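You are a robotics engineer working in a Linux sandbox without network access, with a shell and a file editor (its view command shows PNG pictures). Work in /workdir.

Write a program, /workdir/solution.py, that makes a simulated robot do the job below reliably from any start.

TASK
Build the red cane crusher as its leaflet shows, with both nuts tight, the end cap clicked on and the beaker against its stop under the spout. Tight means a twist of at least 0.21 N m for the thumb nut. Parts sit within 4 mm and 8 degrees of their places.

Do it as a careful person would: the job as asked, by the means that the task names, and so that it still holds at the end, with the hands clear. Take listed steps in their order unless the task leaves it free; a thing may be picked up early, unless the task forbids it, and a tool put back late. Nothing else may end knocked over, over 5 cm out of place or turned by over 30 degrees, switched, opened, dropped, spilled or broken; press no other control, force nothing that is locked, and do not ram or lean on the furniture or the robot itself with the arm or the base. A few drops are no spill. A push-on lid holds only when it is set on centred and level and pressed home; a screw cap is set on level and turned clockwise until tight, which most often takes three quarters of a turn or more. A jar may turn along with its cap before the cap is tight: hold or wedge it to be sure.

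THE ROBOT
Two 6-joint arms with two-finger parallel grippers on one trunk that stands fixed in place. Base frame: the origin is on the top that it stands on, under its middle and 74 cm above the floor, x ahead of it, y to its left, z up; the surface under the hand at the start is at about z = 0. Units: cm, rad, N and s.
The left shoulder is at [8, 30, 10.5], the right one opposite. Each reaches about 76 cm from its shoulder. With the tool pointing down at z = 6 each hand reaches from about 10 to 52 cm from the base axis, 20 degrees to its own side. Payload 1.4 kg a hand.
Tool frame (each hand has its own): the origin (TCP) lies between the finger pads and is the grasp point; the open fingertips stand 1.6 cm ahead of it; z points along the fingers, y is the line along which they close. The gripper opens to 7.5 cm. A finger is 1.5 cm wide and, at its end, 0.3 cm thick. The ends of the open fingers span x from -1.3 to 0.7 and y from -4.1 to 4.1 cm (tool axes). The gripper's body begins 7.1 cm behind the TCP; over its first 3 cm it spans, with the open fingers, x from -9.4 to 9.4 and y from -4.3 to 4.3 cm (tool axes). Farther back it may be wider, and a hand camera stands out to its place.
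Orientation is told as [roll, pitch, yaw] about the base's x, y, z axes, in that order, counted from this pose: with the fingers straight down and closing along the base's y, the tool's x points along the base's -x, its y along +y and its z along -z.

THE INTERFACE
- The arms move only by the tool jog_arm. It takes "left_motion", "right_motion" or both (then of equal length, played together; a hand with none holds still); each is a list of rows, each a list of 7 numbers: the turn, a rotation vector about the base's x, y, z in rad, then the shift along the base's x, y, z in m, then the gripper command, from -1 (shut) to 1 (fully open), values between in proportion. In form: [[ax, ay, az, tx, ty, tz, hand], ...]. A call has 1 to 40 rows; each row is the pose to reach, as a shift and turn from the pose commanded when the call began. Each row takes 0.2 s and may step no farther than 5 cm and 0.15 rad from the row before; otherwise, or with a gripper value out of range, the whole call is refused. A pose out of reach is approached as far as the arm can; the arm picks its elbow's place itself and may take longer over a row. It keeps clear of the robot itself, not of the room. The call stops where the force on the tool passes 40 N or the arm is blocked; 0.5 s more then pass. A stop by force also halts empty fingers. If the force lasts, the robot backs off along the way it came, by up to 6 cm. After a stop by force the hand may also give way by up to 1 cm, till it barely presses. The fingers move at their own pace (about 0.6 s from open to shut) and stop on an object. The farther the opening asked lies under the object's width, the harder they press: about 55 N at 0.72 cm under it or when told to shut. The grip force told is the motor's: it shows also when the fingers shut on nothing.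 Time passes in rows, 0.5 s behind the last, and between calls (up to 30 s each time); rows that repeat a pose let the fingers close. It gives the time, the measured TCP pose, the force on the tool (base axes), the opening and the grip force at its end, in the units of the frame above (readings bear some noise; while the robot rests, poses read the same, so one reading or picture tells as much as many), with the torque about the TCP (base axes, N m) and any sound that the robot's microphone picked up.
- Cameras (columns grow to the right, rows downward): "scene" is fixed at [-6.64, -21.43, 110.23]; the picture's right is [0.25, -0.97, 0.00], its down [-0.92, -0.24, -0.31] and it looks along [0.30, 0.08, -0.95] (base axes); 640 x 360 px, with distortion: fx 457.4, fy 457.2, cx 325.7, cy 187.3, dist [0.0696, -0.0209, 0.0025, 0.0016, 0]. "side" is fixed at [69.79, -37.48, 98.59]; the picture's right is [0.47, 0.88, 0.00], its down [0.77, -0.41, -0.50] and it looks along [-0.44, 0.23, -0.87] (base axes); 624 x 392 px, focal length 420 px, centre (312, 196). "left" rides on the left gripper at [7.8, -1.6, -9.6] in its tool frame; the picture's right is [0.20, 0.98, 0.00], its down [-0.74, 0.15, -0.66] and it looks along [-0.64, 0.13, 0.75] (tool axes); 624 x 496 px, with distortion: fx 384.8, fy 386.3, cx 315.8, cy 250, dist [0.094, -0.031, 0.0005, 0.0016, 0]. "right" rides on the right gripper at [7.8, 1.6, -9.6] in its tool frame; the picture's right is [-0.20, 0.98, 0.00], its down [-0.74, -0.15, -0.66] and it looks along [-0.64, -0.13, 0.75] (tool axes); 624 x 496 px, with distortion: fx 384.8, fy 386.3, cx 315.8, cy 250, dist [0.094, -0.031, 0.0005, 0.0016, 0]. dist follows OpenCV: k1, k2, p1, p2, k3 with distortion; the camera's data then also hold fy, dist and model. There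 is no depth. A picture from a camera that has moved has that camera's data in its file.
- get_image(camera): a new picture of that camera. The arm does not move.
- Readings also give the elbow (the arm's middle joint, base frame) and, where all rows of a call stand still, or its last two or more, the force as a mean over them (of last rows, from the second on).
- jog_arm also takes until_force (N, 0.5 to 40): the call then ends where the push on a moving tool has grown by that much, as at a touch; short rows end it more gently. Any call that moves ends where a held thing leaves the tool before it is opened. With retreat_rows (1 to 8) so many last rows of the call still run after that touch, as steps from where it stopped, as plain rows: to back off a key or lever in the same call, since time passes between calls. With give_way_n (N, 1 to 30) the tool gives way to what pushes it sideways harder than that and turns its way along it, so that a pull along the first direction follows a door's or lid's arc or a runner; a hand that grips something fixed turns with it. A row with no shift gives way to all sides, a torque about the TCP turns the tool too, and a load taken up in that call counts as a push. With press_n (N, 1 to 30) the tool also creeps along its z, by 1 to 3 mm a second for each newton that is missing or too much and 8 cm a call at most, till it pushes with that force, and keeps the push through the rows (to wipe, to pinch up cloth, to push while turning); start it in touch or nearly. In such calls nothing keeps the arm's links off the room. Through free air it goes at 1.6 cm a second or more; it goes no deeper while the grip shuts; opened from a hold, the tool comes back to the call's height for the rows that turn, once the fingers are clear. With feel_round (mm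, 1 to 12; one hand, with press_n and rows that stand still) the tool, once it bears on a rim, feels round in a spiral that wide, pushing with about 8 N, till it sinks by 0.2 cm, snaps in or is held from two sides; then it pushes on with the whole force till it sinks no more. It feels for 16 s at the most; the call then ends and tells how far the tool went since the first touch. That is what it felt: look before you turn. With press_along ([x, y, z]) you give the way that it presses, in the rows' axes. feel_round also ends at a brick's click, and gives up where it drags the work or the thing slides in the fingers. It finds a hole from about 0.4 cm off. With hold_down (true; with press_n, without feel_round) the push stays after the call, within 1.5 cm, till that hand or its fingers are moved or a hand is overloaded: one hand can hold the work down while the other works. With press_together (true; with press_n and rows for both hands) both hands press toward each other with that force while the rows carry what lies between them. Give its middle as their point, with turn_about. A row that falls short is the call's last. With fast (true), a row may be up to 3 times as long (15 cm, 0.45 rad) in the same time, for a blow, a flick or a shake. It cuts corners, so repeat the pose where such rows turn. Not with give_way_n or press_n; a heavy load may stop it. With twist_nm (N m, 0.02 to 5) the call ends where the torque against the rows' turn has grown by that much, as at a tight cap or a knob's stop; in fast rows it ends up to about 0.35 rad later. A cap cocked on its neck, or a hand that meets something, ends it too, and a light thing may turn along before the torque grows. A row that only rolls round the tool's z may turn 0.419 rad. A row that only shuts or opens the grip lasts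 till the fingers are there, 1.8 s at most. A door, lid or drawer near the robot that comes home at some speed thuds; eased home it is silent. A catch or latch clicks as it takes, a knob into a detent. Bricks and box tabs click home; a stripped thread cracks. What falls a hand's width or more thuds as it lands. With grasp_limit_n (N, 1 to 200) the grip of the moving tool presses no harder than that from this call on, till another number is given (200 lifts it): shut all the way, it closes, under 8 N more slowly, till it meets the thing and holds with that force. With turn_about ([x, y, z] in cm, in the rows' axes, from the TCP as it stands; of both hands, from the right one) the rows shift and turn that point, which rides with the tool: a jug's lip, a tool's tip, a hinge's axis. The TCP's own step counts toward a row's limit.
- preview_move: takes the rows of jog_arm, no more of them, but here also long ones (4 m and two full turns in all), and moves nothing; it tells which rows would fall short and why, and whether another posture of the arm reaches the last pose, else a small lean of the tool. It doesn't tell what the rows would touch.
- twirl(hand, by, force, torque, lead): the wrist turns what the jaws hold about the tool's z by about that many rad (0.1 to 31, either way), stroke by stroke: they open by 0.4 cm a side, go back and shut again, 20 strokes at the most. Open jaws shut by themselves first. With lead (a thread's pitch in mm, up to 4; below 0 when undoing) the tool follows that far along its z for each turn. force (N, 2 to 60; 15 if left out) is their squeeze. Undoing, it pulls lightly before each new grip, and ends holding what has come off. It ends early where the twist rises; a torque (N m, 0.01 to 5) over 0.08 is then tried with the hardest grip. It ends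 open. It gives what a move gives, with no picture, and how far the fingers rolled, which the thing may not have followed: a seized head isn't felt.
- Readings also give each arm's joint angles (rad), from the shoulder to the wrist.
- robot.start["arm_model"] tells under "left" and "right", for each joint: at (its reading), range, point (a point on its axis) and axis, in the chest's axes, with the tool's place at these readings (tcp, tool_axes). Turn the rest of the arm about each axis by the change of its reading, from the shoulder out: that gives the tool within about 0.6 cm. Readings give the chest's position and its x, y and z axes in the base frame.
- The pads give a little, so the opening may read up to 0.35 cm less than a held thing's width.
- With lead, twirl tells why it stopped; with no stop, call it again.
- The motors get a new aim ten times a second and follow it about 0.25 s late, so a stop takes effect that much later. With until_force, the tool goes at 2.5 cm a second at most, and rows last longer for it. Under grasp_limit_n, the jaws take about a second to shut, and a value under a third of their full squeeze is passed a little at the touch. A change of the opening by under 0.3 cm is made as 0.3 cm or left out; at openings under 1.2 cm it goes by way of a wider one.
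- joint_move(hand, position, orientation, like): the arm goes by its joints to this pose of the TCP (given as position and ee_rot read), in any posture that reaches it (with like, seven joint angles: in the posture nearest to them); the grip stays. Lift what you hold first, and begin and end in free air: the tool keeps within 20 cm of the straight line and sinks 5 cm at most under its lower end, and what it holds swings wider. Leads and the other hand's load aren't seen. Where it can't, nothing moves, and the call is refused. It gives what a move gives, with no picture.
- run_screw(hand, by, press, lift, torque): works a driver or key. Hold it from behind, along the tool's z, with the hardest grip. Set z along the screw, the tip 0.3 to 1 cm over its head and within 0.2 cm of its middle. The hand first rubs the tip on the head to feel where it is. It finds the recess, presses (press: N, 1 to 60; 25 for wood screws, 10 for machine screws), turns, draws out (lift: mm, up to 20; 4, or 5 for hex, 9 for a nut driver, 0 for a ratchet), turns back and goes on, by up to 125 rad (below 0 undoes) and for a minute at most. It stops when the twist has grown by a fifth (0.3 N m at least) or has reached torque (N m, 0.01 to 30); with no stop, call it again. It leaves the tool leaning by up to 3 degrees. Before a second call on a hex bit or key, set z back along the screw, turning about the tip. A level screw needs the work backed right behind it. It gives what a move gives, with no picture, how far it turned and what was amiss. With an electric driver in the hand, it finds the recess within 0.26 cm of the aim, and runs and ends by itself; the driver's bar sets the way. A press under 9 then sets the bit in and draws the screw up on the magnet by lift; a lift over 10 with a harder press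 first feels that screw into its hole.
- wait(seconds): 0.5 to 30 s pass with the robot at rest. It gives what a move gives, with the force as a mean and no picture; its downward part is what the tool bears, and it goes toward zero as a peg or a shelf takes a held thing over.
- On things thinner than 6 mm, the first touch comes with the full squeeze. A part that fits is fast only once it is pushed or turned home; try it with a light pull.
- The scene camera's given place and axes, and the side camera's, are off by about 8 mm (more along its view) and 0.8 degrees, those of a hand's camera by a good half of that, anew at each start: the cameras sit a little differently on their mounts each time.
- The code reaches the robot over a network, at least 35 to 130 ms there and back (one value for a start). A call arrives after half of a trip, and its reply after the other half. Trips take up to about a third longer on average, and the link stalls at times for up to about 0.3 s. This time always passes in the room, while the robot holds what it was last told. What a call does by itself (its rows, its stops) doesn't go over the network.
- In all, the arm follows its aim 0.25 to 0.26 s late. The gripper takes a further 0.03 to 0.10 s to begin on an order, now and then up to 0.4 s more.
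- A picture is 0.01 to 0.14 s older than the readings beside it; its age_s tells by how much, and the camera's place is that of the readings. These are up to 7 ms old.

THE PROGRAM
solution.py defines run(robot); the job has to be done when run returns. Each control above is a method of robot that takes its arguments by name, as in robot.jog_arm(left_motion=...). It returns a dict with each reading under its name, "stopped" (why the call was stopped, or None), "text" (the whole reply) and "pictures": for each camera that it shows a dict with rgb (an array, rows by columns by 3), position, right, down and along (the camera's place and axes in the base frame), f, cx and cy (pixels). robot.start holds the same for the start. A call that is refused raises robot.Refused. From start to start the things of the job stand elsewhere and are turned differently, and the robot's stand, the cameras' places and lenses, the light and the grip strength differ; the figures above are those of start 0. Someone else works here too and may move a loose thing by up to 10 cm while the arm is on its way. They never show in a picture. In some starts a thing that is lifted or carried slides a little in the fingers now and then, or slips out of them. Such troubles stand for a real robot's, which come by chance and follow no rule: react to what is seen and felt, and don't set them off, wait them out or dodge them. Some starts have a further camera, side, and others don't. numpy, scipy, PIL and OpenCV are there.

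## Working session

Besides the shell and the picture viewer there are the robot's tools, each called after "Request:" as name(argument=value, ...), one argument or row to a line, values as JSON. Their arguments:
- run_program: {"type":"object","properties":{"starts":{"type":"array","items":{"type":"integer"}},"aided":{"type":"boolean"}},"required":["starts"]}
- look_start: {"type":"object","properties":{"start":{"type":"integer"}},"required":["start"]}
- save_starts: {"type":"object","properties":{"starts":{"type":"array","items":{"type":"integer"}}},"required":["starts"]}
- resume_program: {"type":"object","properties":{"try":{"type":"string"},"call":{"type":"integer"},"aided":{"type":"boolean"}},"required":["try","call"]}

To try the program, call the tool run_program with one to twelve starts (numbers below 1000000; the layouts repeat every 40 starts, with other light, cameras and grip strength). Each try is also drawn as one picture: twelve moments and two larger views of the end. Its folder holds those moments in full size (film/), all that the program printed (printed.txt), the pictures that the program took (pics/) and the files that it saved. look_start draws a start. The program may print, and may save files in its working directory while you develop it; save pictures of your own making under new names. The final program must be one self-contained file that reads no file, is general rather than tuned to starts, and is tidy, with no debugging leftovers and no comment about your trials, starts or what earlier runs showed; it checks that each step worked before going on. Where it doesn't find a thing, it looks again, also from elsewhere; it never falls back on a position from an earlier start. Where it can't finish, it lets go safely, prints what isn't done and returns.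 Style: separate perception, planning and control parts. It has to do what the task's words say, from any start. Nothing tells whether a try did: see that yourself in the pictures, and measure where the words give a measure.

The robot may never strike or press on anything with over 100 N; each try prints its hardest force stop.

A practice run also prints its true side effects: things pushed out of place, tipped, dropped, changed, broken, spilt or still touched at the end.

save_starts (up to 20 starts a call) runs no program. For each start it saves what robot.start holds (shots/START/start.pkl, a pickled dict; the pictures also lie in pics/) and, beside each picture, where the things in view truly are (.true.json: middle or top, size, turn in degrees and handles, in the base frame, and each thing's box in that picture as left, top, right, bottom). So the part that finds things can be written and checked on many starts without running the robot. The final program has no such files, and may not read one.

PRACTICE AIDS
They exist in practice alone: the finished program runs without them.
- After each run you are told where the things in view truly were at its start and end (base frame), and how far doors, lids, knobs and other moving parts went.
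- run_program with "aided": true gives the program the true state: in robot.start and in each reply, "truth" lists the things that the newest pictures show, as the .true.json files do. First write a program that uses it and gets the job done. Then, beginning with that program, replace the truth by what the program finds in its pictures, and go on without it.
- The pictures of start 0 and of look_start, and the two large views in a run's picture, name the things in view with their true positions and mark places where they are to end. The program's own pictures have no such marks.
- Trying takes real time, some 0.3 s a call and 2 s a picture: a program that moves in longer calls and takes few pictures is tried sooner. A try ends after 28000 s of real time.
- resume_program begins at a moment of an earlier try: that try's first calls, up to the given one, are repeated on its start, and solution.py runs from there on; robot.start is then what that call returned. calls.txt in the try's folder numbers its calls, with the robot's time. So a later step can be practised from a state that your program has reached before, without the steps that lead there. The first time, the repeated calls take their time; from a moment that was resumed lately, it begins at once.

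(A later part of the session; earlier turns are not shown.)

```bash
cd /workdir && grep -n "^SEATS\|_SEATS\? *=\|^class Seat\|^class Part\|^class Scene" -A0 src/*.py; sed -n '/^class Seat/,$p' src/c_shape.py
```

```text
src/c_shape.py:243:class Seat:
--
src/c_shape.py:270:ROLL_SEATS = [Seat(kind, (*at, 8.3), (1.5,)) for kind, at in zip((LONG_ROLL, SHORT_ROLL, SHORT_ROLL), SOCKETS[::-1])]
--
src/c_shape.py:278:CRANK_SEAT = _on_shaft(CRANK, ROLL_SEATS[0], 19.9, droop=3.7 * DEG)
src/c_shape.py:279:SEATS = ([Seat(BUSH, (*roll.place[:2], 8.1), (1.1,), 0.45) for roll in ROLL_SEATS] + ROLL_SEATS
--
src/f_find.py:151:class Part:
--
src/f_find.py:180:class Scene:
class Seat:
    """A part's place in the base's frame, to which it comes from the direction `out`. On its way it enters or passes
    something at each of the distances in `gates`, and it falls the last `drop` on its own. `shaft` is the seat of the
    roll over whose shaft it goes, and `droop` the angle by which it then hangs towards its x."""
    kind: Kind
    place: tuple
    gates: tuple
    drop: float = 0.0
    shaft: object = None
    out: tuple = (0, 0, 1)
    droop: float = 0.0

    def at(self, turn):
        """The pose of the seated part, turned so far about its axis."""
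        return pose(self.place, rot_about(Z, turn) @ rot_about(Y, self.droop))

    def offset(self, at):
        """How far a part's pose lies before the seat, and how far beside its way."""
        offset = at[:3, 3] - self.place
        return offset @ self.out, norm(np.cross(offset, self.out))

    def is_blocked(self, at):
        """Whether a part in a pose lies in the way into the seat."""
        along, across = self.offset(at)
        return across < 1.3 and -0.5 < along < self.gates[0] + 1


ROLL_SEATS = [Seat(kind, (*at, 8.3), (1.5,)) for kind, at in zip((LONG_ROLL, SHORT_ROLL, SHORT_ROLL), SOCKETS[::-1])]


def _on_shaft(kind, roll, z, gates=(), drop=0.0, droop=0.0):
    top = roll.place[2] + roll.kind.corners[:, 2].max()
    return Seat(kind, (*roll.place[:2], z), (top - z, *gates), drop, roll, droop=droop)


CRANK_SEAT = _on_shaft(CRANK, ROLL_SEATS[0], 19.9, droop=3.7 * DEG)
SEATS = ([Seat(BUSH, (*roll.place[:2], 8.1), (1.1,), 0.45) for roll in ROLL_SEATS] + ROLL_SEATS
         + [Seat(SLEEVE, (*at, TRAY_FLOOR), (STUD_TOP - TRAY_FLOOR,)) for at in STUDS]
         + [Seat(PLATE, (0, 3.2, 16.3), (6.4, 3.3, 2.3))]
         + [_on_shaft(BUSH, roll, 16.0, (1.1,), 0.45) for roll in ROLL_SEATS]
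         + [Seat(NUT, (*at, PLATE_TOP + THREAD), (STUD_TOP - PLATE_TOP - THREAD,)) for at in STUDS]
         + [_on_shaft(GEAR, roll, 17.7, (1.0,) * (roll.kind is SHORT_ROLL)) for roll in ROLL_SEATS]
         + [CRANK_SEAT, _on_shaft(CAP, ROLL_SEATS[0], 21.92),
            Seat(BEAKER, (0, -5.6, BASE_TOP + 0.1), (0.9,), out=(0, -0.995, 0.1))])
COUNTS = {seat.kind: sum(other.kind is seat.kind for other in SEATS) for seat in SEATS}
```

```bash
cd /workdir; cat src/l_build.py
```

```text
# ======================================================================================================================
# Control: the job
# ======================================================================================================================

class Builder(Worker):
    """Works through the leaflet's steps, checks each, and sets right what goes wrong."""

    def __init__(self, robot):
        super().__init__(robot)
        self.done, self.leg, self.misses = 0, None, 0
        self.turns_left, self.aligned = 8, False

    def build(self):
        self.survey()
        self.place_base()
        for seat in SEATS:
            self.persist(seat)
            self.done += 1

    def place_base(self):
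        """Shifts the base a little if the beaker's place on it is out of both hands' reach."""
        home = self.scene.base.frame.at[:3, 3].copy()
        for _ in range(3):
            goal = place_for_base(self.arms, self.scene, home)
            if norm((goal - self.scene.base.frame.at)[:3, 3]) < 0.5:
                return
            with contextlib.suppress(*SETBACKS):
                self.slide_base(goal)
            self.recover(SEATS[0])

    def slide_base(self, goal):
        """Draws the base along the table by one of its sockets, as if by a soft spring that is stretched by and by."""
        drive, base, start = self.drive, self.scene.base, self.scene.base.frame.at
        length, way = norm((goal - start)[:2, 3]), unit((goal - start)[:3, 3] * [1, 1, 0])
        leg = Handling(self.arms, self.scene, base).guiding_leg([start, goal], way)
        log("SLIDE", leg.hand, length * way, (start @ leg.hold)[:3, 2])
        self.close_on(leg)
        hand, grasp, gone = leg.hand, drive.tool(leg.hand), 0.0
        try:
            for stretch in np.arange(2, 16, 0.3):
                drive.push[hand] = min(1.7 * (stretch - gone), 17) * way + 4 * Z
                stopped = drive.play(hand, [self.arms[hand].joints_for(shifted(grasp, (gone + 0.1) * way))] * 2)
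                gone = (drive.tool(hand) - grasp)[:3, 3] @ way
                log("slide", drive.push[hand] @ way, step_between(grasp, drive.tool(hand)) * [57, 57, 57, 1, 1, 1], drive.readings[hand + "_ft_force"])
                if stopped or gone > length + 0.1:
                    break
        finally:
            base.frame = Frame(shifted(base.frame.at, gone * way), None)
            drive.relax(hand)
            drive.fingers(hand, min(drive.opening(hand) + 1.2, FULL_OPENING))
        self.withdraw(hand)
        find_base_again(self.scene, self.view(base, (38, 52), 5))

    def persist(self, seat, patience=15):
        """Does a seat's step, again and again if need be."""
        while True:
            try:
                self.complete(seat)
                break
            except SETBACKS as trouble:
                log("TROUBLE", trouble)
                patience -= 5 if isinstance(trouble, Lost) else 1
                if patience <= 0:
                    raise
                self.recover(seat)
        for arm in self.arms.values():
            arm.start_afresh()

    def complete(self, seat):
        if seat.kind is CAP and not self.scene.fitted(CRANK_SEAT):
            self.complete(CRANK_SEAT)
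        self.fill(seat)
        part = self.scene.fitted(seat)
        if seat.kind is NUT:
            Screwing(self, part).tighten()
        if seat.kind in (CRANK, CAP):
            self.align_crank()
        if seat.kind is CAP and not self.drive.snapped():
            part.loosen(part.frame.world())
            raise Trouble("the end cap is not clicked on")

    def fill(self, seat):
        """Gets a part into a seat, by way of the table where no one hold will do."""
        for _ in range(7):
            if self.scene.fitted(seat):
                return
            if not self.held:
                leg = self.choose_leg(seat)
                log("LEG", SEATS.index(seat), leg.part.kind.name, leg.hand, leg.part.middle(), np.arctan2(-leg.hold[2, 0], -leg.hold[2, 2]) / DEG, leg.grip.point, leg.rest is not None, leg.drag, leg.effort)
                self.leg, self.misses = leg, 0
                self.pick(leg)
            (hand, part), = self.held.items()
            if part.kind is not seat.kind:
                self.put_aside(hand)
            elif self.leg.drag is not None:
                self.let_go(hand)
                self.withdraw(hand)
            elif self.misses % 3 == 2 or self.leg.grip.slack:
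                self.put_aside(hand)
            elif self.leg.rest:
                self.put(hand, [self.leg.rest])
            elif self.leg.then:
                log("PASS", self.leg.then.hand, self.leg.then.grip.point, np.arctan2(-self.leg.then.hold[2, 0], -self.leg.then.hold[2, 2]) / DEG)
                self.hand_over(self.leg.then)
                self.leg, self.misses = self.leg.then, 0
            else:
                Fitting(self, hand, seat).insert()
                self.confirm(part)
        raise Trouble(f"the {seat.kind.name} does not get to its seat")

    def choose_leg(self, seat):
        """The first leg towards a seat. If there is none, one of the parts for it is to be looked at afresh; if that
        does not help, the arms may come nearer to the robot's body, from which the robot itself keeps them."""
        self.retrieve(seat.kind)
        for part in [part for part in self.scene.parts if part.absences > 1 and not part.seat]:
            log("ABSENT", part.kind.name, part.middle())
            self.forget(part)
            self.retrieve(part.kind)
        try:
            return plan_leg(self.arms, self.scene, seat)
        except Trouble:
            for part in self.scene.loose(seat.kind)[:1]:
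                self.forget(part)
                for arm in self.arms.values():
                    arm.shy[BODY] = max(arm.shy[BODY] - 0.6 * (self.misses > 1), -1.2)
            raise

    def confirm(self, part):
        """Checks that a part sits in its seat. If it does not, it counts as loose or as lost."""
        scene, seat = self.scene, part.seat

        def look_closely():
            self.check_base()
            part.sit(seat, scene.base)
            return find_in_seat(scene, part, self.view(part, (17, 28), 3))

        at = None if part.kind is PLATE else find_in_seat(scene, part, [self.picture(hand) for hand in HANDS])
        if at is None or not sits_well(seat, at):
            at = look_closely()
        if at is None:
            self.forget(part)
            self.retrieve(part.kind)
            if part.kind not in scene.missing():
                raise Trouble(f"the {part.kind.name} has fallen from its seat")
            scene.parts.append(part)
            at = look_closely()
        if at is None:
            self.forget(part)
            raise Lost(f"the {part.kind.name} is not to be seen in its seat")
        part.loosen(scene.base.frame.at @ at)
        if not sits_well(seat, at):
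            raise Trouble(f"the {part.kind.name} does not sit well")
        part.sit(seat, scene.base, 0.25)

    def look_in(self, seat):
        """Looks whether a part that has gone astray has fallen into its seat."""
        scene, part = self.scene, Part(seat.kind, Frame(self.scene.base.frame.at, None))
        part.sit(seat, scene.base)
        scene.parts.append(part)
        try:
            at = find_in_seat(scene, part, self.view(part, (17, 28), 3), 0.55)
        finally:
            scene.parts.remove(part)
        if at is not None:
            scene.parts.append(part)
            self.last_seen = None
            self.confirm(part)

    def align_crank(self):
        """Turns the crank if it does not point as the leaflet shows."""
        scene, crank = self.scene, self.scene.fitted(CRANK_SEAT)
        while True:
            at, seat = find_in_seat(scene, crank, self.view(crank, (22, 34))), crank.seat
            self.aligned = at is not None and abs(yaw_of(at)) < 3.5 * DEG
            if self.aligned or not self.turns_left:
                return
            self.turns_left -= 1
            if at is not None:
                turn = np.clip(-yaw_of(at), -0.8, 0.8)
                turns = turn_about(carry(scene.base.frame.at, seat.place), rot_about(Z, np.linspace(0, turn, 12)))
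                leg = Handling(self.arms, scene, crank).guiding_leg(turns[[0, 6, -1]] @ crank.frame.world())
                log("TURN", turn / DEG, leg.hand, leg.grip.point)
                self.take(leg)
                try:
                    self.drive.play(leg.hand, self.arms[leg.hand].joints_for(turns @ self.drive.tool(leg.hand)))
                finally:
                    self.let_go(leg.hand).sit(seat, scene.base, 0.5)
                self.withdraw(leg.hand)

    def recover(self, seat):
        """Takes stock after a step that failed."""
        if self.tried:
            self.arms[self.tried[0]].failed_in.append(self.tried[1])
        self.tried, self.misses, self.floor = None, self.misses + 1, 0.0
        for hand in HANDS:
            with contextlib.suppress(*SETBACKS):
                if hand in self.held and not self.holds(hand):
                    self.forget(self.let_go(hand))
                self.withdraw(hand)
        with contextlib.suppress(*SETBACKS):
            self.check_base()
            if seat.kind in self.scene.missing() and not (self.held or self.scene.fitted(seat)):
                self.look_in(seat)
            if seat.kind is CAP and self.scene.fitted(CRANK_SEAT) and not self.scene.fitted(seat):
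                self.confirm(self.scene.fitted(CRANK_SEAT))

    def leave(self):
        """Sets down what is held and takes the hands clear."""
        for hand in HANDS * 4:
            with contextlib.suppress(*SETBACKS):
                if hand in self.held and not self.holds(hand):
                    self.forget(self.let_go(hand))
                if hand in self.held:
                    self.put_aside(hand)
            with contextlib.suppress(*SETBACKS):
                self.park(hand)


def run(robot):
    builder = Builder(robot)
    try:
        builder.build()
    except SETBACKS as trouble:
        print(f"Stopped: {trouble}. Not done:", ", ".join(seat.kind.name for seat in SEATS[builder.done:]))
    else:
        if not builder.aligned:
            print("Not done: the crank is not seen to point as the leaflet shows.")
    finally:
        builder.leave()
```

```bash
cd /workdir; cat src/e_calib.py
```

```text
# ======================================================================================================================
# Perception: calibrating the arms by the pictures of their cameras
# ======================================================================================================================

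def find_features(picture):
    """Slopes and descriptors of the picture's keypoints that do not lie on the robot."""
    grey = cv2.cvtColor(picture.rgb, cv2.COLOR_RGB2GRAY)
    keys, marks = cv2.SIFT_create(1300, contrastThreshold=0.015).detectAndCompute(grey, picture.clear_of_robot())
    if len(keys) < 10:
        return np.zeros((0, 2)), np.zeros((0, 128), np.float32)
    return picture.slopes(np.array([key.pt for key in keys]) - 0.25), np.sqrt(marks / marks.sum(1, keepdims=True))


def find_tracks(pictures):
    """Sightings of points that three pictures or more share: picture numbers, point numbers and slopes."""
    features = [find_features(picture) for picture in pictures]
    first = np.cumsum([0] + [len(slopes) for slopes, _ in features])
    sights = [picture.frame.world()[:3, 2] for picture in pictures]
    links = [np.zeros((0, 2), int)]
    for a, b in itertools.combinations(range(len(pictures)), 2):
        if sights[a] @ sights[b] < 0.5 or min(len(features[a][0]), len(features[b][0])) < 15:
            continue
        apart = 2 - 2 * features[a][1] @ features[b][1].T
        mine, theirs = np.arange(len(apart)), apart.argmin(1)
        least, mutual = apart[mine, theirs], apart.argmin(0)[theirs] == mine
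        apart[mine, theirs] = 4
        pairs = np.c_[mine, theirs][mutual & (least < 0.6 * apart.min(1))]
        if len(pairs) >= 15:
            _, kept = cv2.findEssentialMat(features[a][0][pairs[:, 0]], features[b][0][pairs[:, 1]], np.eye(3),
                                           cv2.USAC_MAGSAC, 0.999, 0.002)
            if kept is not None and kept.sum() >= 15:
                links.append(pairs[kept[:, 0] > 0] + first[[a, b]])
    links = np.concatenate(links)
    _, track = connected_components(sparse.coo_matrix((np.ones(len(links)), links.T), (first[-1],) * 2), False)
    view = np.repeat(np.arange(len(pictures)), np.diff(first))
    views_of = np.bincount(np.unique(np.c_[track, view], axis=0)[:, 0])
    kept = ((np.bincount(track) == views_of) & (views_of >= 3))[track]
    return view[kept], np.unique(track[kept], return_inverse=True)[1], np.concatenate([f[0] for f in features])[kept]


def summed(index, values, count):
    """The sums of the values that share an index."""
    pick = sparse.csr_matrix((np.ones(len(index)), (index, np.arange(len(index)))), (count, len(index)))
    return (pick @ values.reshape(len(index), -1)).reshape((count,) + values.shape[1:])


class Calibration:
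    """Fits the arms' values, each picture's small stray from them and the points seen, all to the pictures."""
    STRAY = np.r_[[0.12 * DEG] * 3, [0.05] * 3]

    def __init__(self, arms, pictures):
        self.arms, self.pictures = arms, pictures
        self.view, self.point, self.slopes = find_tracks(pictures)
        if len(self.view) < 500:
            raise Trouble("too few features to calibrate the arms by")
        self.count = self.point.max() + 1
        self.strays = np.zeros((len(pictures), 6))
        self._place_cameras()
        for k in range(26):
            if k in (0, 4, 8, 14):
                self._triangulate()
            self._improve(max(0.5, 25 * 0.8 ** k))

    def anchor(self, things, reaches):
        """Ties the fit to things that stand level on the table, and corrects their poses."""
        frames = [Frame(thing.frame.at, doubt([0.02 * DEG, 0.02 * DEG, 0.2], [3, 3, 0.01])) for thing in things]
        priors = {frame: frame.at for frame in frames}
        for before, reach in zip((np.inf, *reaches), reaches):
            if before > 3:
                outlines = [outline for thing, frame in zip(things, frames) for outline in self._showing(thing, frame)]
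            self._improve(0.5, outlines, priors, reach)
        for thing, frame in zip(things, frames):
            thing.frame.at = frame.at

    def _showing(self, thing, frame):
        """A thing's outlines in the pictures of each hand that show the most of it."""
        shape, count = thing.kind.shape, 12 if thing.kind is BASE else 4
        outlines = [Outline(p, shape, frame) for p in self.pictures if p.faces(thing.middle(), shape.size)]
        outlines.sort(key=lambda outline: -outline.lay()[3].sum() * outline.share)
        return [outline for hand in HANDS for outline in [o for o in outlines if o.picture.hand == hand][:count]
                if outline.share > 0.2]

    def _place_cameras(self):
        modelled = [self.arms[picture.hand].camera(picture.read) for picture in self.pictures]
        self.cameras = nudged(np.array([camera for camera, _ in modelled]), self.strays)
        self.chain = np.c_[np.concatenate([np.kron(np.eye(2)[HANDS.index(picture.hand)], rates)
                                           for picture, (_, rates) in zip(self.pictures, modelled)]),
                           np.eye(self.strays.size)]
        for picture, camera in zip(self.pictures, self.cameras):
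            picture.frame.at = camera

    def _triangulate(self):
        cameras = self.cameras[self.view]
        rays = unit((cameras[:, :3, :3] @ np.c_[self.slopes, np.ones(len(self.view))][..., None])[..., 0])
        across = np.eye(3) - 0.997 * rays[:, :, None] * rays[:, None]
        aims = across @ (cameras[:, :3, 3] + 60 * rays)[..., None]
        self.points = np.linalg.solve(*(summed(self.point, a, self.count) for a in (across, aims)))[..., 0]

    def _from_points(self, width):
        """The normal equations of the cameras' steps, and how the points follow such steps."""
        views, axes = len(self.cameras), self.cameras[self.view, :3, :3]
        offsets = self.points[self.point] - self.cameras[self.view, :3, 3]
        local = (offsets[:, None] @ axes)[:, 0]
        depth = np.maximum(local[:, 2:], 3)
        miss = self.slopes - local[:, :2] / depth
        spread = 1 + dot(miss, miss) / (2 * width) ** 2
        weight = ((local[:, 2] > 3) / width ** 2 / spread ** 2)[:, None, None]
        by_point = np.concatenate([np.broadcast_to(np.eye(2), (len(miss), 2, 2)), (miss - self.slopes)[..., None]], 2)
        by_point = by_point / depth[..., None] @ np.swapaxes(axes, 1, 2)
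        by_camera = np.concatenate([by_point @ skew(offsets), -by_point], 2)
        point_t, camera_t = (weight * np.swapaxes(a, 1, 2) for a in (by_point, by_camera))
        firm = summed(self.point, point_t @ by_point, self.count)
        self.sure = (np.linalg.eigvalsh(firm)[:, 0] > 0.3 ** -2) & (np.bincount(self.point, spread < 2) >= 3)
        firm += np.eye(3) * (30 / (norm(self.points - (25, 0, 25)) + 20) ** 2)[:, None, None]
        pull = summed(self.point, point_t @ miss[..., None], self.count).ravel()
        loose = sparse.bsr_matrix((np.linalg.inv(firm), np.arange(self.count), np.arange(self.count + 1))).tocsr()
        ties = sparse.bsr_matrix((camera_t @ by_point, self.point, np.searchsorted(self.view, np.arange(views + 1))),
                                 (6 * views, 3 * self.count)).tocsr()
        matrix = (sparse.block_diag(summed(self.view, camera_t @ by_camera, views)) - ties @ loose @ ties.T).toarray()
        vector = summed(self.view, camera_t @ miss[..., None], views).ravel() - ties @ (loose @ pull)
        return matrix, vector, lambda step: (loose @ (pull - ties.T @ step)).reshape(-1, 3)

    def _improve(self, width, outlines=(), priors=None, reach=2.0):
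        matrix, vector, follow = self._from_points(width / self.pictures[0].focal[0])
        marks, arms = list(priors or ()), [self.arms[hand] for hand in HANDS]
        matrix, vector = np.pad(matrix, (0, 6 * len(marks))), np.pad(vector, (0, 6 * len(marks)))
        if outlines:
            rates, weights, misses = edge_terms(outlines, [p.frame for p in self.pictures] + marks, reach)
            trusted = rates.T * (3 * weights / (1 + (misses / (0.5 * reach)) ** 2) ** 1.5)
            matrix, vector = matrix + trusted @ rates, vector + trusted @ misses
        chain = block_diag(self.chain, np.eye(6 * len(marks)))
        spreads = np.r_[Arm.SPREAD, Arm.SPREAD, np.hypot(self.STRAY, 0.5 * self.strays).ravel()]
        stiffness = block_diag(np.diag(spreads ** -2.0), *[np.linalg.inv(mark.cov) for mark in marks])
        back = np.concatenate([m.EXPECTED - m.values for m in arms] + [-self.strays.ravel()]
                              + [step_between(mark.at, priors[mark]) for mark in marks])
        step = np.linalg.solve(chain.T @ matrix @ chain + stiffness, chain.T @ vector + stiffness @ back)
        size, ends = len(Arm.EXPECTED), self.chain.shape[1]
        for k, arm in enumerate(arms):
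            arm.values += step[k * size:(k + 1) * size]
        for mark, move in zip(marks, step[ends:].reshape(-1, 6)):
            mark.at = nudged(mark.at, move)
        self.strays += step[2 * size:ends].reshape(-1, 6)
        self.points += follow(self.chain @ step[:ends])
        self._place_cameras()
```

```bash
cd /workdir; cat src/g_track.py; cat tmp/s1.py
```

```text
# ======================================================================================================================
# Perception: following the work
# ======================================================================================================================

def find_nearby(part, picture, screens, span, lying):
    """How well a picture shows a part, lying or in the air, within a span of its place, and its frame there."""
    shape, at, picture.frame.cov = part.kind.shape, part.frame.world(), None
    flat = lying and abs(at[2, 2]) > 0.997
    cov = doubt(np.array([1, 1, 5] if flat else [4, 4, 5]) * DEG, (0.4, 0.4, 0.15 if lying else 0.4))
    plane = np.eye(3) if lying else picture.frame.at[:3, :3]

    def settled(start, within):
        steps = np.arange(-within, within + 0.01, 0.06)
        start = seek(shape, start, [picture], lattice(steps, steps, [0]) @ plane.T, screens)[1]
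        return refine(shape, start, [picture], screens, cov, (3, 3, 3, 2.5, 2, 1.6))[1:]

    best = settled(at, span)
    if best[0] < 0.6 and part.kind is GEAR:
        best = max([best] + [settled(at @ spin(turn * DEG), span) for turn in (-10, 10)], key=lambda found: found[0])
    if best[0] < (0.45 if lying else 0.7) and shape.size > 4:
        for shift in lattice(*[(-0.55, 0, 0.55)] * 3) * span * [1, 1, 0.4 if lying else 1]:
            fit, frame = settled(shifted(at, shift), 0.18)
            best = (fit, frame) if fit > best[0] + 0.05 else best
    return best


def call_roll(scene, picture):
    """Notes for each big loose part in plain view whether a picture shows it in its place."""
    shifts = lattice(*[np.arange(-0.6, 0.61, 0.1)] * 2, [0])
    for part in scene.parts:
        shape, screens = part.kind.shape, scene.screens([part])
        near = norm(picture.eye() - part.middle()) < 45 and picture.faces(part.middle())
        if near and not part.seat and shape.size > 3 and Outline(picture, shape, part.frame, screens).share > 0.6:
            at = seek(shape, part.frame.world(), [picture], shifts, screens)[1]
            fit, weight = agreement([Outline(picture, shape, Frame(at, None), screens)])
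            part.absences = 0 if fit > 0.35 else part.absences + (fit < 0.2 and weight > 15)


def seek_turned(part, at, pictures, screens):
    """The best starts for a held part's pose, if it may have turned about its axis."""
    shifts = lattice(*[np.arange(-0.15, 0.16, 0.05)] * 3)
    turns = np.arange(-15, 16, 1.5) * DEG if part.kind.fold else []
    found = [seek(part.kind.shape, at @ spin(turn), pictures, shifts, screens) for turn in turns]
    return [start for _, start in sorted(found, key=lambda each: -each[0])[:3]]


def seek_slid(part, at, pictures, screens, pads):
    """The same, if it may have swung and slid between the pads."""
    shape, normal, span = part.kind.shape, pads[:3, 1], 2.4 if part.kind.shape.size > 4 else 1.2
    across = unit(np.cross(normal, carry(at, shape.middle) - pictures[0].eye()))

    def ranked(start, pivot, swings, depths, width):
        poses = turn_about(pivot, rot_about(normal, swings * DEG)) @ start
        shifts = np.outer(np.arange(-width, width + 0.01, 0.04), across)
        found = [seek(shape, shifted(each, depth * np.cross(normal, across)), pictures, shifts, screens)
                 for each in poses for depth in depths]
        return [each for _, each in sorted(found, key=lambda each: -each[0])]

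    rough = ranked(at, carry(pads, 0.7 * Z), np.arange(-44, 45, 4), np.arange(-span, span + 0.01, 0.6), span)
    return [ranked(each, carry(each, shape.middle), np.arange(-3, 4, 1.5), (-0.25, 0, 0.25), 0.2)[0]
            for each in rough[:8]]


def find_in_hand(part, pictures, mount, screens=()):
    """Fits a held part's pose to pictures, the first of which is its own hand's; it may have turned, slid and swung
    between the pads. Tells how well it then agrees with them."""
    shape, before = part.kind.shape, part.frame.at
    part.frame.parent, camera = pictures[0].frame, pictures[0].frame.at
    kept = [picture.frame.cov for picture in pictures]
    for picture in pictures:
        picture.frame.cov = None

    def settled(start, reaches):
        part.frame.at = start
        for some in (reaches, (2.5, 2, 1.6)):
            outlines = [Outline(picture, shape, part.frame, screens) for picture in pictures]
            settle(outlines, {part.frame: start}, some, keep=False)
        return agreement(outlines)[0], part.frame.at

    def best_of(starts, least):
        best, merit = (fit, at), fit + 0.08
        for other_fit, other in (settled(inverse(camera) @ start, (3, 3)) for start in starts):
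            plain = other_fit * Outline(pictures[0], shape, part.frame).distinct()
            other_merit = plain - 0.25 * norm(other[:3, 2] - before[:3, 2])
            if other_fit > least and other_merit > merit:
                best, merit = (other_fit, other), other_merit
        return best

    fit, at = settled(before, (2.5,))
    if fit < 0.75:
        fit, at = max((fit + 0.05, at), settled(before, (6, 3, 3)), key=lambda found: found[0])
    if fit < 0.6:
        fit, at = best_of(seek_turned(part, camera @ at, pictures, screens), 0.35)
    if fit < 0.6:
        fit, at = best_of(seek_slid(part, camera @ at, pictures, screens, camera @ inverse(mount)),
                          np.clip(fit + 0.2, 0.35, 0.5) if shape.size > 4 else 0.5)
    part.frame.at = at
    for picture, cov in zip(pictures, kept):
        picture.frame.cov = cov
    log("hold", round(fit, 2), step_between(mount @ before, mount @ at) * [57, 57, 57, 1, 1, 1], len(pictures))
    return fit


def straighten_rolls(scene):
    """Sets each seated roll upright again that was followed to a greater lean than its seat allows."""
    for roll in filter(None, map(scene.fitted, ROLL_SEATS)):
        if norm((carry(roll.frame.at, 14 * Z) - roll.seat.place)[:2]) > 0.35:
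            log("STRAIGHTEN", (carry(roll.frame.at, 14 * Z) - roll.seat.place)[:2])
            roll.frame.at = roll.seat.at(0)


def find_crusher(scene, pictures, held=None):
    """Settles the cameras, the crusher with its parts and a held part on pictures. Tells for each part how well it
    agrees with them, and how much of its edges they show; for the base, it tells that of the whole crusher."""
    straighten_rolls(scene)
    scene.base.frame.cov = doubt(np.array([0.02, 0.02, 0.3]) * DEG, (0.1, 0.1, 0.01))
    crusher, loose = [scene.base] + [part for part in scene.parts if part.seat], [held] if held else []
    priors = {each.frame: each.frame.at for each in pictures + crusher + loose}
    for picture in pictures:
        picture.frame.cov = doubt(0.5 * DEG, 0.2)

    def outlines_of(thing):
        screens = scene.screens([thing]) + [s for part in loose if part is not thing for s in part.screens()]
        return [Outline(picture, thing.kind.shape, thing.frame, screens) for picture in pictures]

    whole = [base.take_in(parts) for base, *parts in zip(*map(outlines_of, crusher))]
    settle(whole + sum(map(outlines_of, loose), []), priors, (14, 5), keep=False)
    outlines = {thing: outlines_of(thing) for thing in crusher + loose}
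    settle(sum(outlines.values(), []), priors, (5, 3, 3, 2.5, 2, 1.6), keep=False)
    found = {thing: agreement(each) for thing, each in outlines.items()}
    found[scene.base] = agreement(sum((outlines[thing] for thing in crusher), []))
    log("measure", *[f"{p.hand[0]} %.2f/%d" % agreement([outlines[t][k] for t in crusher]) for k, p in enumerate(pictures)], *[f"held {o.picture.hand[0]} %.2f/%d" % agreement([o]) for t in loose for o in outlines[t]], "bias", *[step_between(priors[p.frame], p.frame.at) * [57, 57, 57, 1, 1, 1] for p in pictures])
    snap(sum(outlines.values(), []), (crusher + loose)[-1])
    return found


def find_turn(scene, part, pictures):
    """Finds how far a seated part is turned about its axis."""
    screens = scene.screens([part])

    def evidence(turn):
        frame = Frame(part.seat.at(turn), None, scene.base.frame)
        found = [Outline(picture, part.kind.shape, frame, screens).scores(3) for picture in pictures]
        return sum(scores.max() - 0.25 * weight for scores, weight in found)

    turns = yaw_of(part.frame.at) + np.arange(0, 360 / part.kind.fold, 1.5) * DEG
    part.frame.at = part.seat.at(max(turns, key=evidence))


def brass_on(scene, bush, picture):
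    """The share of a bush's flange that a picture shows in the tint of brass."""
    ring = carry(bush.frame.world(), 1.02 * heading(np.arange(24) * np.pi / 12) + 1.7 * Z)
    seen = ring[picture.shows(ring) & unhidden(ring, picture.eye(), scene.screens([bush]))]
    columns, rows = np.round(picture.project(seen)[0]).astype(int).T
    return tints_of(picture, scene.wood)[TINTS.index("brass"), rows, columns].sum() / (255 * len(ring))


def find_askew(scene, bush, pictures):
    """The best match of a bush that lies tilted in the mouth of its socket."""
    mouth, screens = carry(scene.base.frame.at, (*bush.seat.place[:2], SOCKET_TOP + 0.85)), scene.screens([bush])
    shifts, bonus = lattice(*[np.arange(-0.6, 0.61, 0.1)] * 3), functools.partial(cover, BUSH, scene.wood)
    tilts, ways = lattice(np.arange(20, 101, 20) * DEG, np.arange(12) * np.pi / 6).T
    found = [seek(BUSH.shape, pose(mouth, turn) @ pose(-BUSH.shape.middle), pictures, shifts, screens, bonus)
             for turn in rot(tilts[:, None] * heading(ways))]
    starts = [polish(BUSH.shape, at, pictures, screens, bonus) for _, at in sorted(found, key=lambda f: -f[0])[:4]]
    return max(judge(scene, BUSH, at, pictures, screens, doubt(6 * DEG, 0.4)) for at in starts)


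def find_in_seat(scene, part, pictures, least=0.42):
    """The pose, in the base's frame, in which pictures show a part in or before its seat; None if they do not."""
    shape, base, screens = part.kind.shape, scene.base.frame, scene.screens([part])
    turned = [other for other, (fit, weight) in find_crusher(scene, pictures).items()
              if fit < {CRANK: 0.7, GEAR: 0.6}.get(other.kind, -np.inf) and weight > 30]
    for other in turned:
        find_turn(scene, other, pictures)
    if turned:
        find_crusher(scene, pictures)
    for picture in pictures:
        picture.frame.cov = doubt(0.05 * DEG, 0.02)
    shifts = np.outer(np.arange(-0.3, 1.8, 0.05), base.at[:3, :3] @ part.seat.out)

    def settled(start):
        start = seek(shape, start, pictures, shifts, screens)[1]
        return refine(shape, start, pictures, screens, doubt(3 * DEG, 0.2), (3, 3, 2.5, 2))

    found = [settled(part.frame.world())]
    if found[0][1] < 0.6 and part.kind is PLATE:
        found += [settled(base.at @ pose(part.seat.place, rot_about(Y, tilt * DEG))) for tilt in np.linspace(-9, 9, 13)]
    weight, fit, frame = max(found, key=lambda each: each[1])
    if fit < 0.6 and part.kind is BUSH and not part.seat.shaft:
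        match = find_askew(scene, part, pictures)
        log("askew", match.evidence, match.fit, np.arccos(0.99999 * match.part.frame.at[2, 2]) / DEG)
        if match.fit > 0.75 and match.evidence > 60 and match.part.frame.at[2, 2] < np.cos(12 * DEG):
            return inverse(base.at) @ match.part.frame.at
    at = inverse(base.at) @ frame.at
    log("VERIFY", part.kind.name, fit, weight, at[:3, 3] - part.seat.place, at[:2, 2] / DEG, yaw_of(at) / DEG)
    doubtful = part.kind is BUSH and (fit < 0.62 or weight < 60)
    if doubtful and all(brass_on(scene, part, picture) < 0.1 for picture in pictures):
        return None
    return at if fit > least and weight > 20 else None


def sits_well(seat, at):
    """Whether a part in a pose, told in the base's frame, sits in a seat."""
    along, across = seat.offset(at)
    if seat.kind is PLATE:
        along += abs(STUDS[0][0] * at[2, 0]) - 0.15
    return along < 0.33 and across < 0.33 and at[2, 2] > np.cos(6.5 * DEG)


def find_base_again(scene, pictures):
    """Finds the base, if it was moved, in pictures from high up."""
    starts, level = [scene.base.frame.at], doubt([1e-4, 1e-4, 0.1], [2, 2, 0.01])
    with contextlib.suppress(Trouble):
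        starts.append(find_base(pictures))
    found = [refine(BASE.shape, start, pictures, (), level, (20, 20, 10, 5, 3, 3, 3, 2.5, 2))
             for start in starts]
    _, fit, frame = max(found, key=lambda each: each[1])
    log("BASE", [each[1] for each in found], step_between(scene.base.frame.at, frame.at) * [57, 57, 57, 1, 1, 1])
    if fit > 0.35:
        scene.base.frame.at = frame.at


exec(open('/workdir/dev/lib.py').read())
import resource,faulthandler
faulthandler.enable()
log=lambda *a:print(*[np.round(x,2) if isinstance(x,(np.ndarray,float)) else x for x in a],flush=True)
run=sys.argv[1];t0=time.time()
def st(n): print(n,round(time.time()-t0),'s',resource.getrusage(resource.RUSAGE_SELF).ru_maxrss//1024,'MB',flush=True)
P,M=final_pics(run,1,125);P=P[:45];st('load %d'%len(P))
C=Calibration(M,P);st('calib');reball(P,M);B=Part(BASE,Frame(find_base(P),None));st('base');C.anchor([B],(20,10,5,3,3,3,3,3,3,2.5,2.5,2));st('anchor')
S=Scene(B,wood_hues(P))
for p in P: p.frame.cov=None
find_fixtures(S,P,C.points[C.sure]);st('fixtures')
sp=find_plain_parts(S,P,(3,60),S.base.frame.at[1,3]+np.array([-58,62]));st('plain')
level=[p for p in S.parts if p.kind is not GEAR and abs(p.frame.at[2,2])>.9999]
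for p in level: p.frame.at=grounded(S,p.kind,p.frame.at,.6)
C.anchor([B]+level,(6,5,4,4,4,3,3,3,2.5,2,1.6));st('anchor2')
print([k.name for k in S.missing()],len(sp))
```

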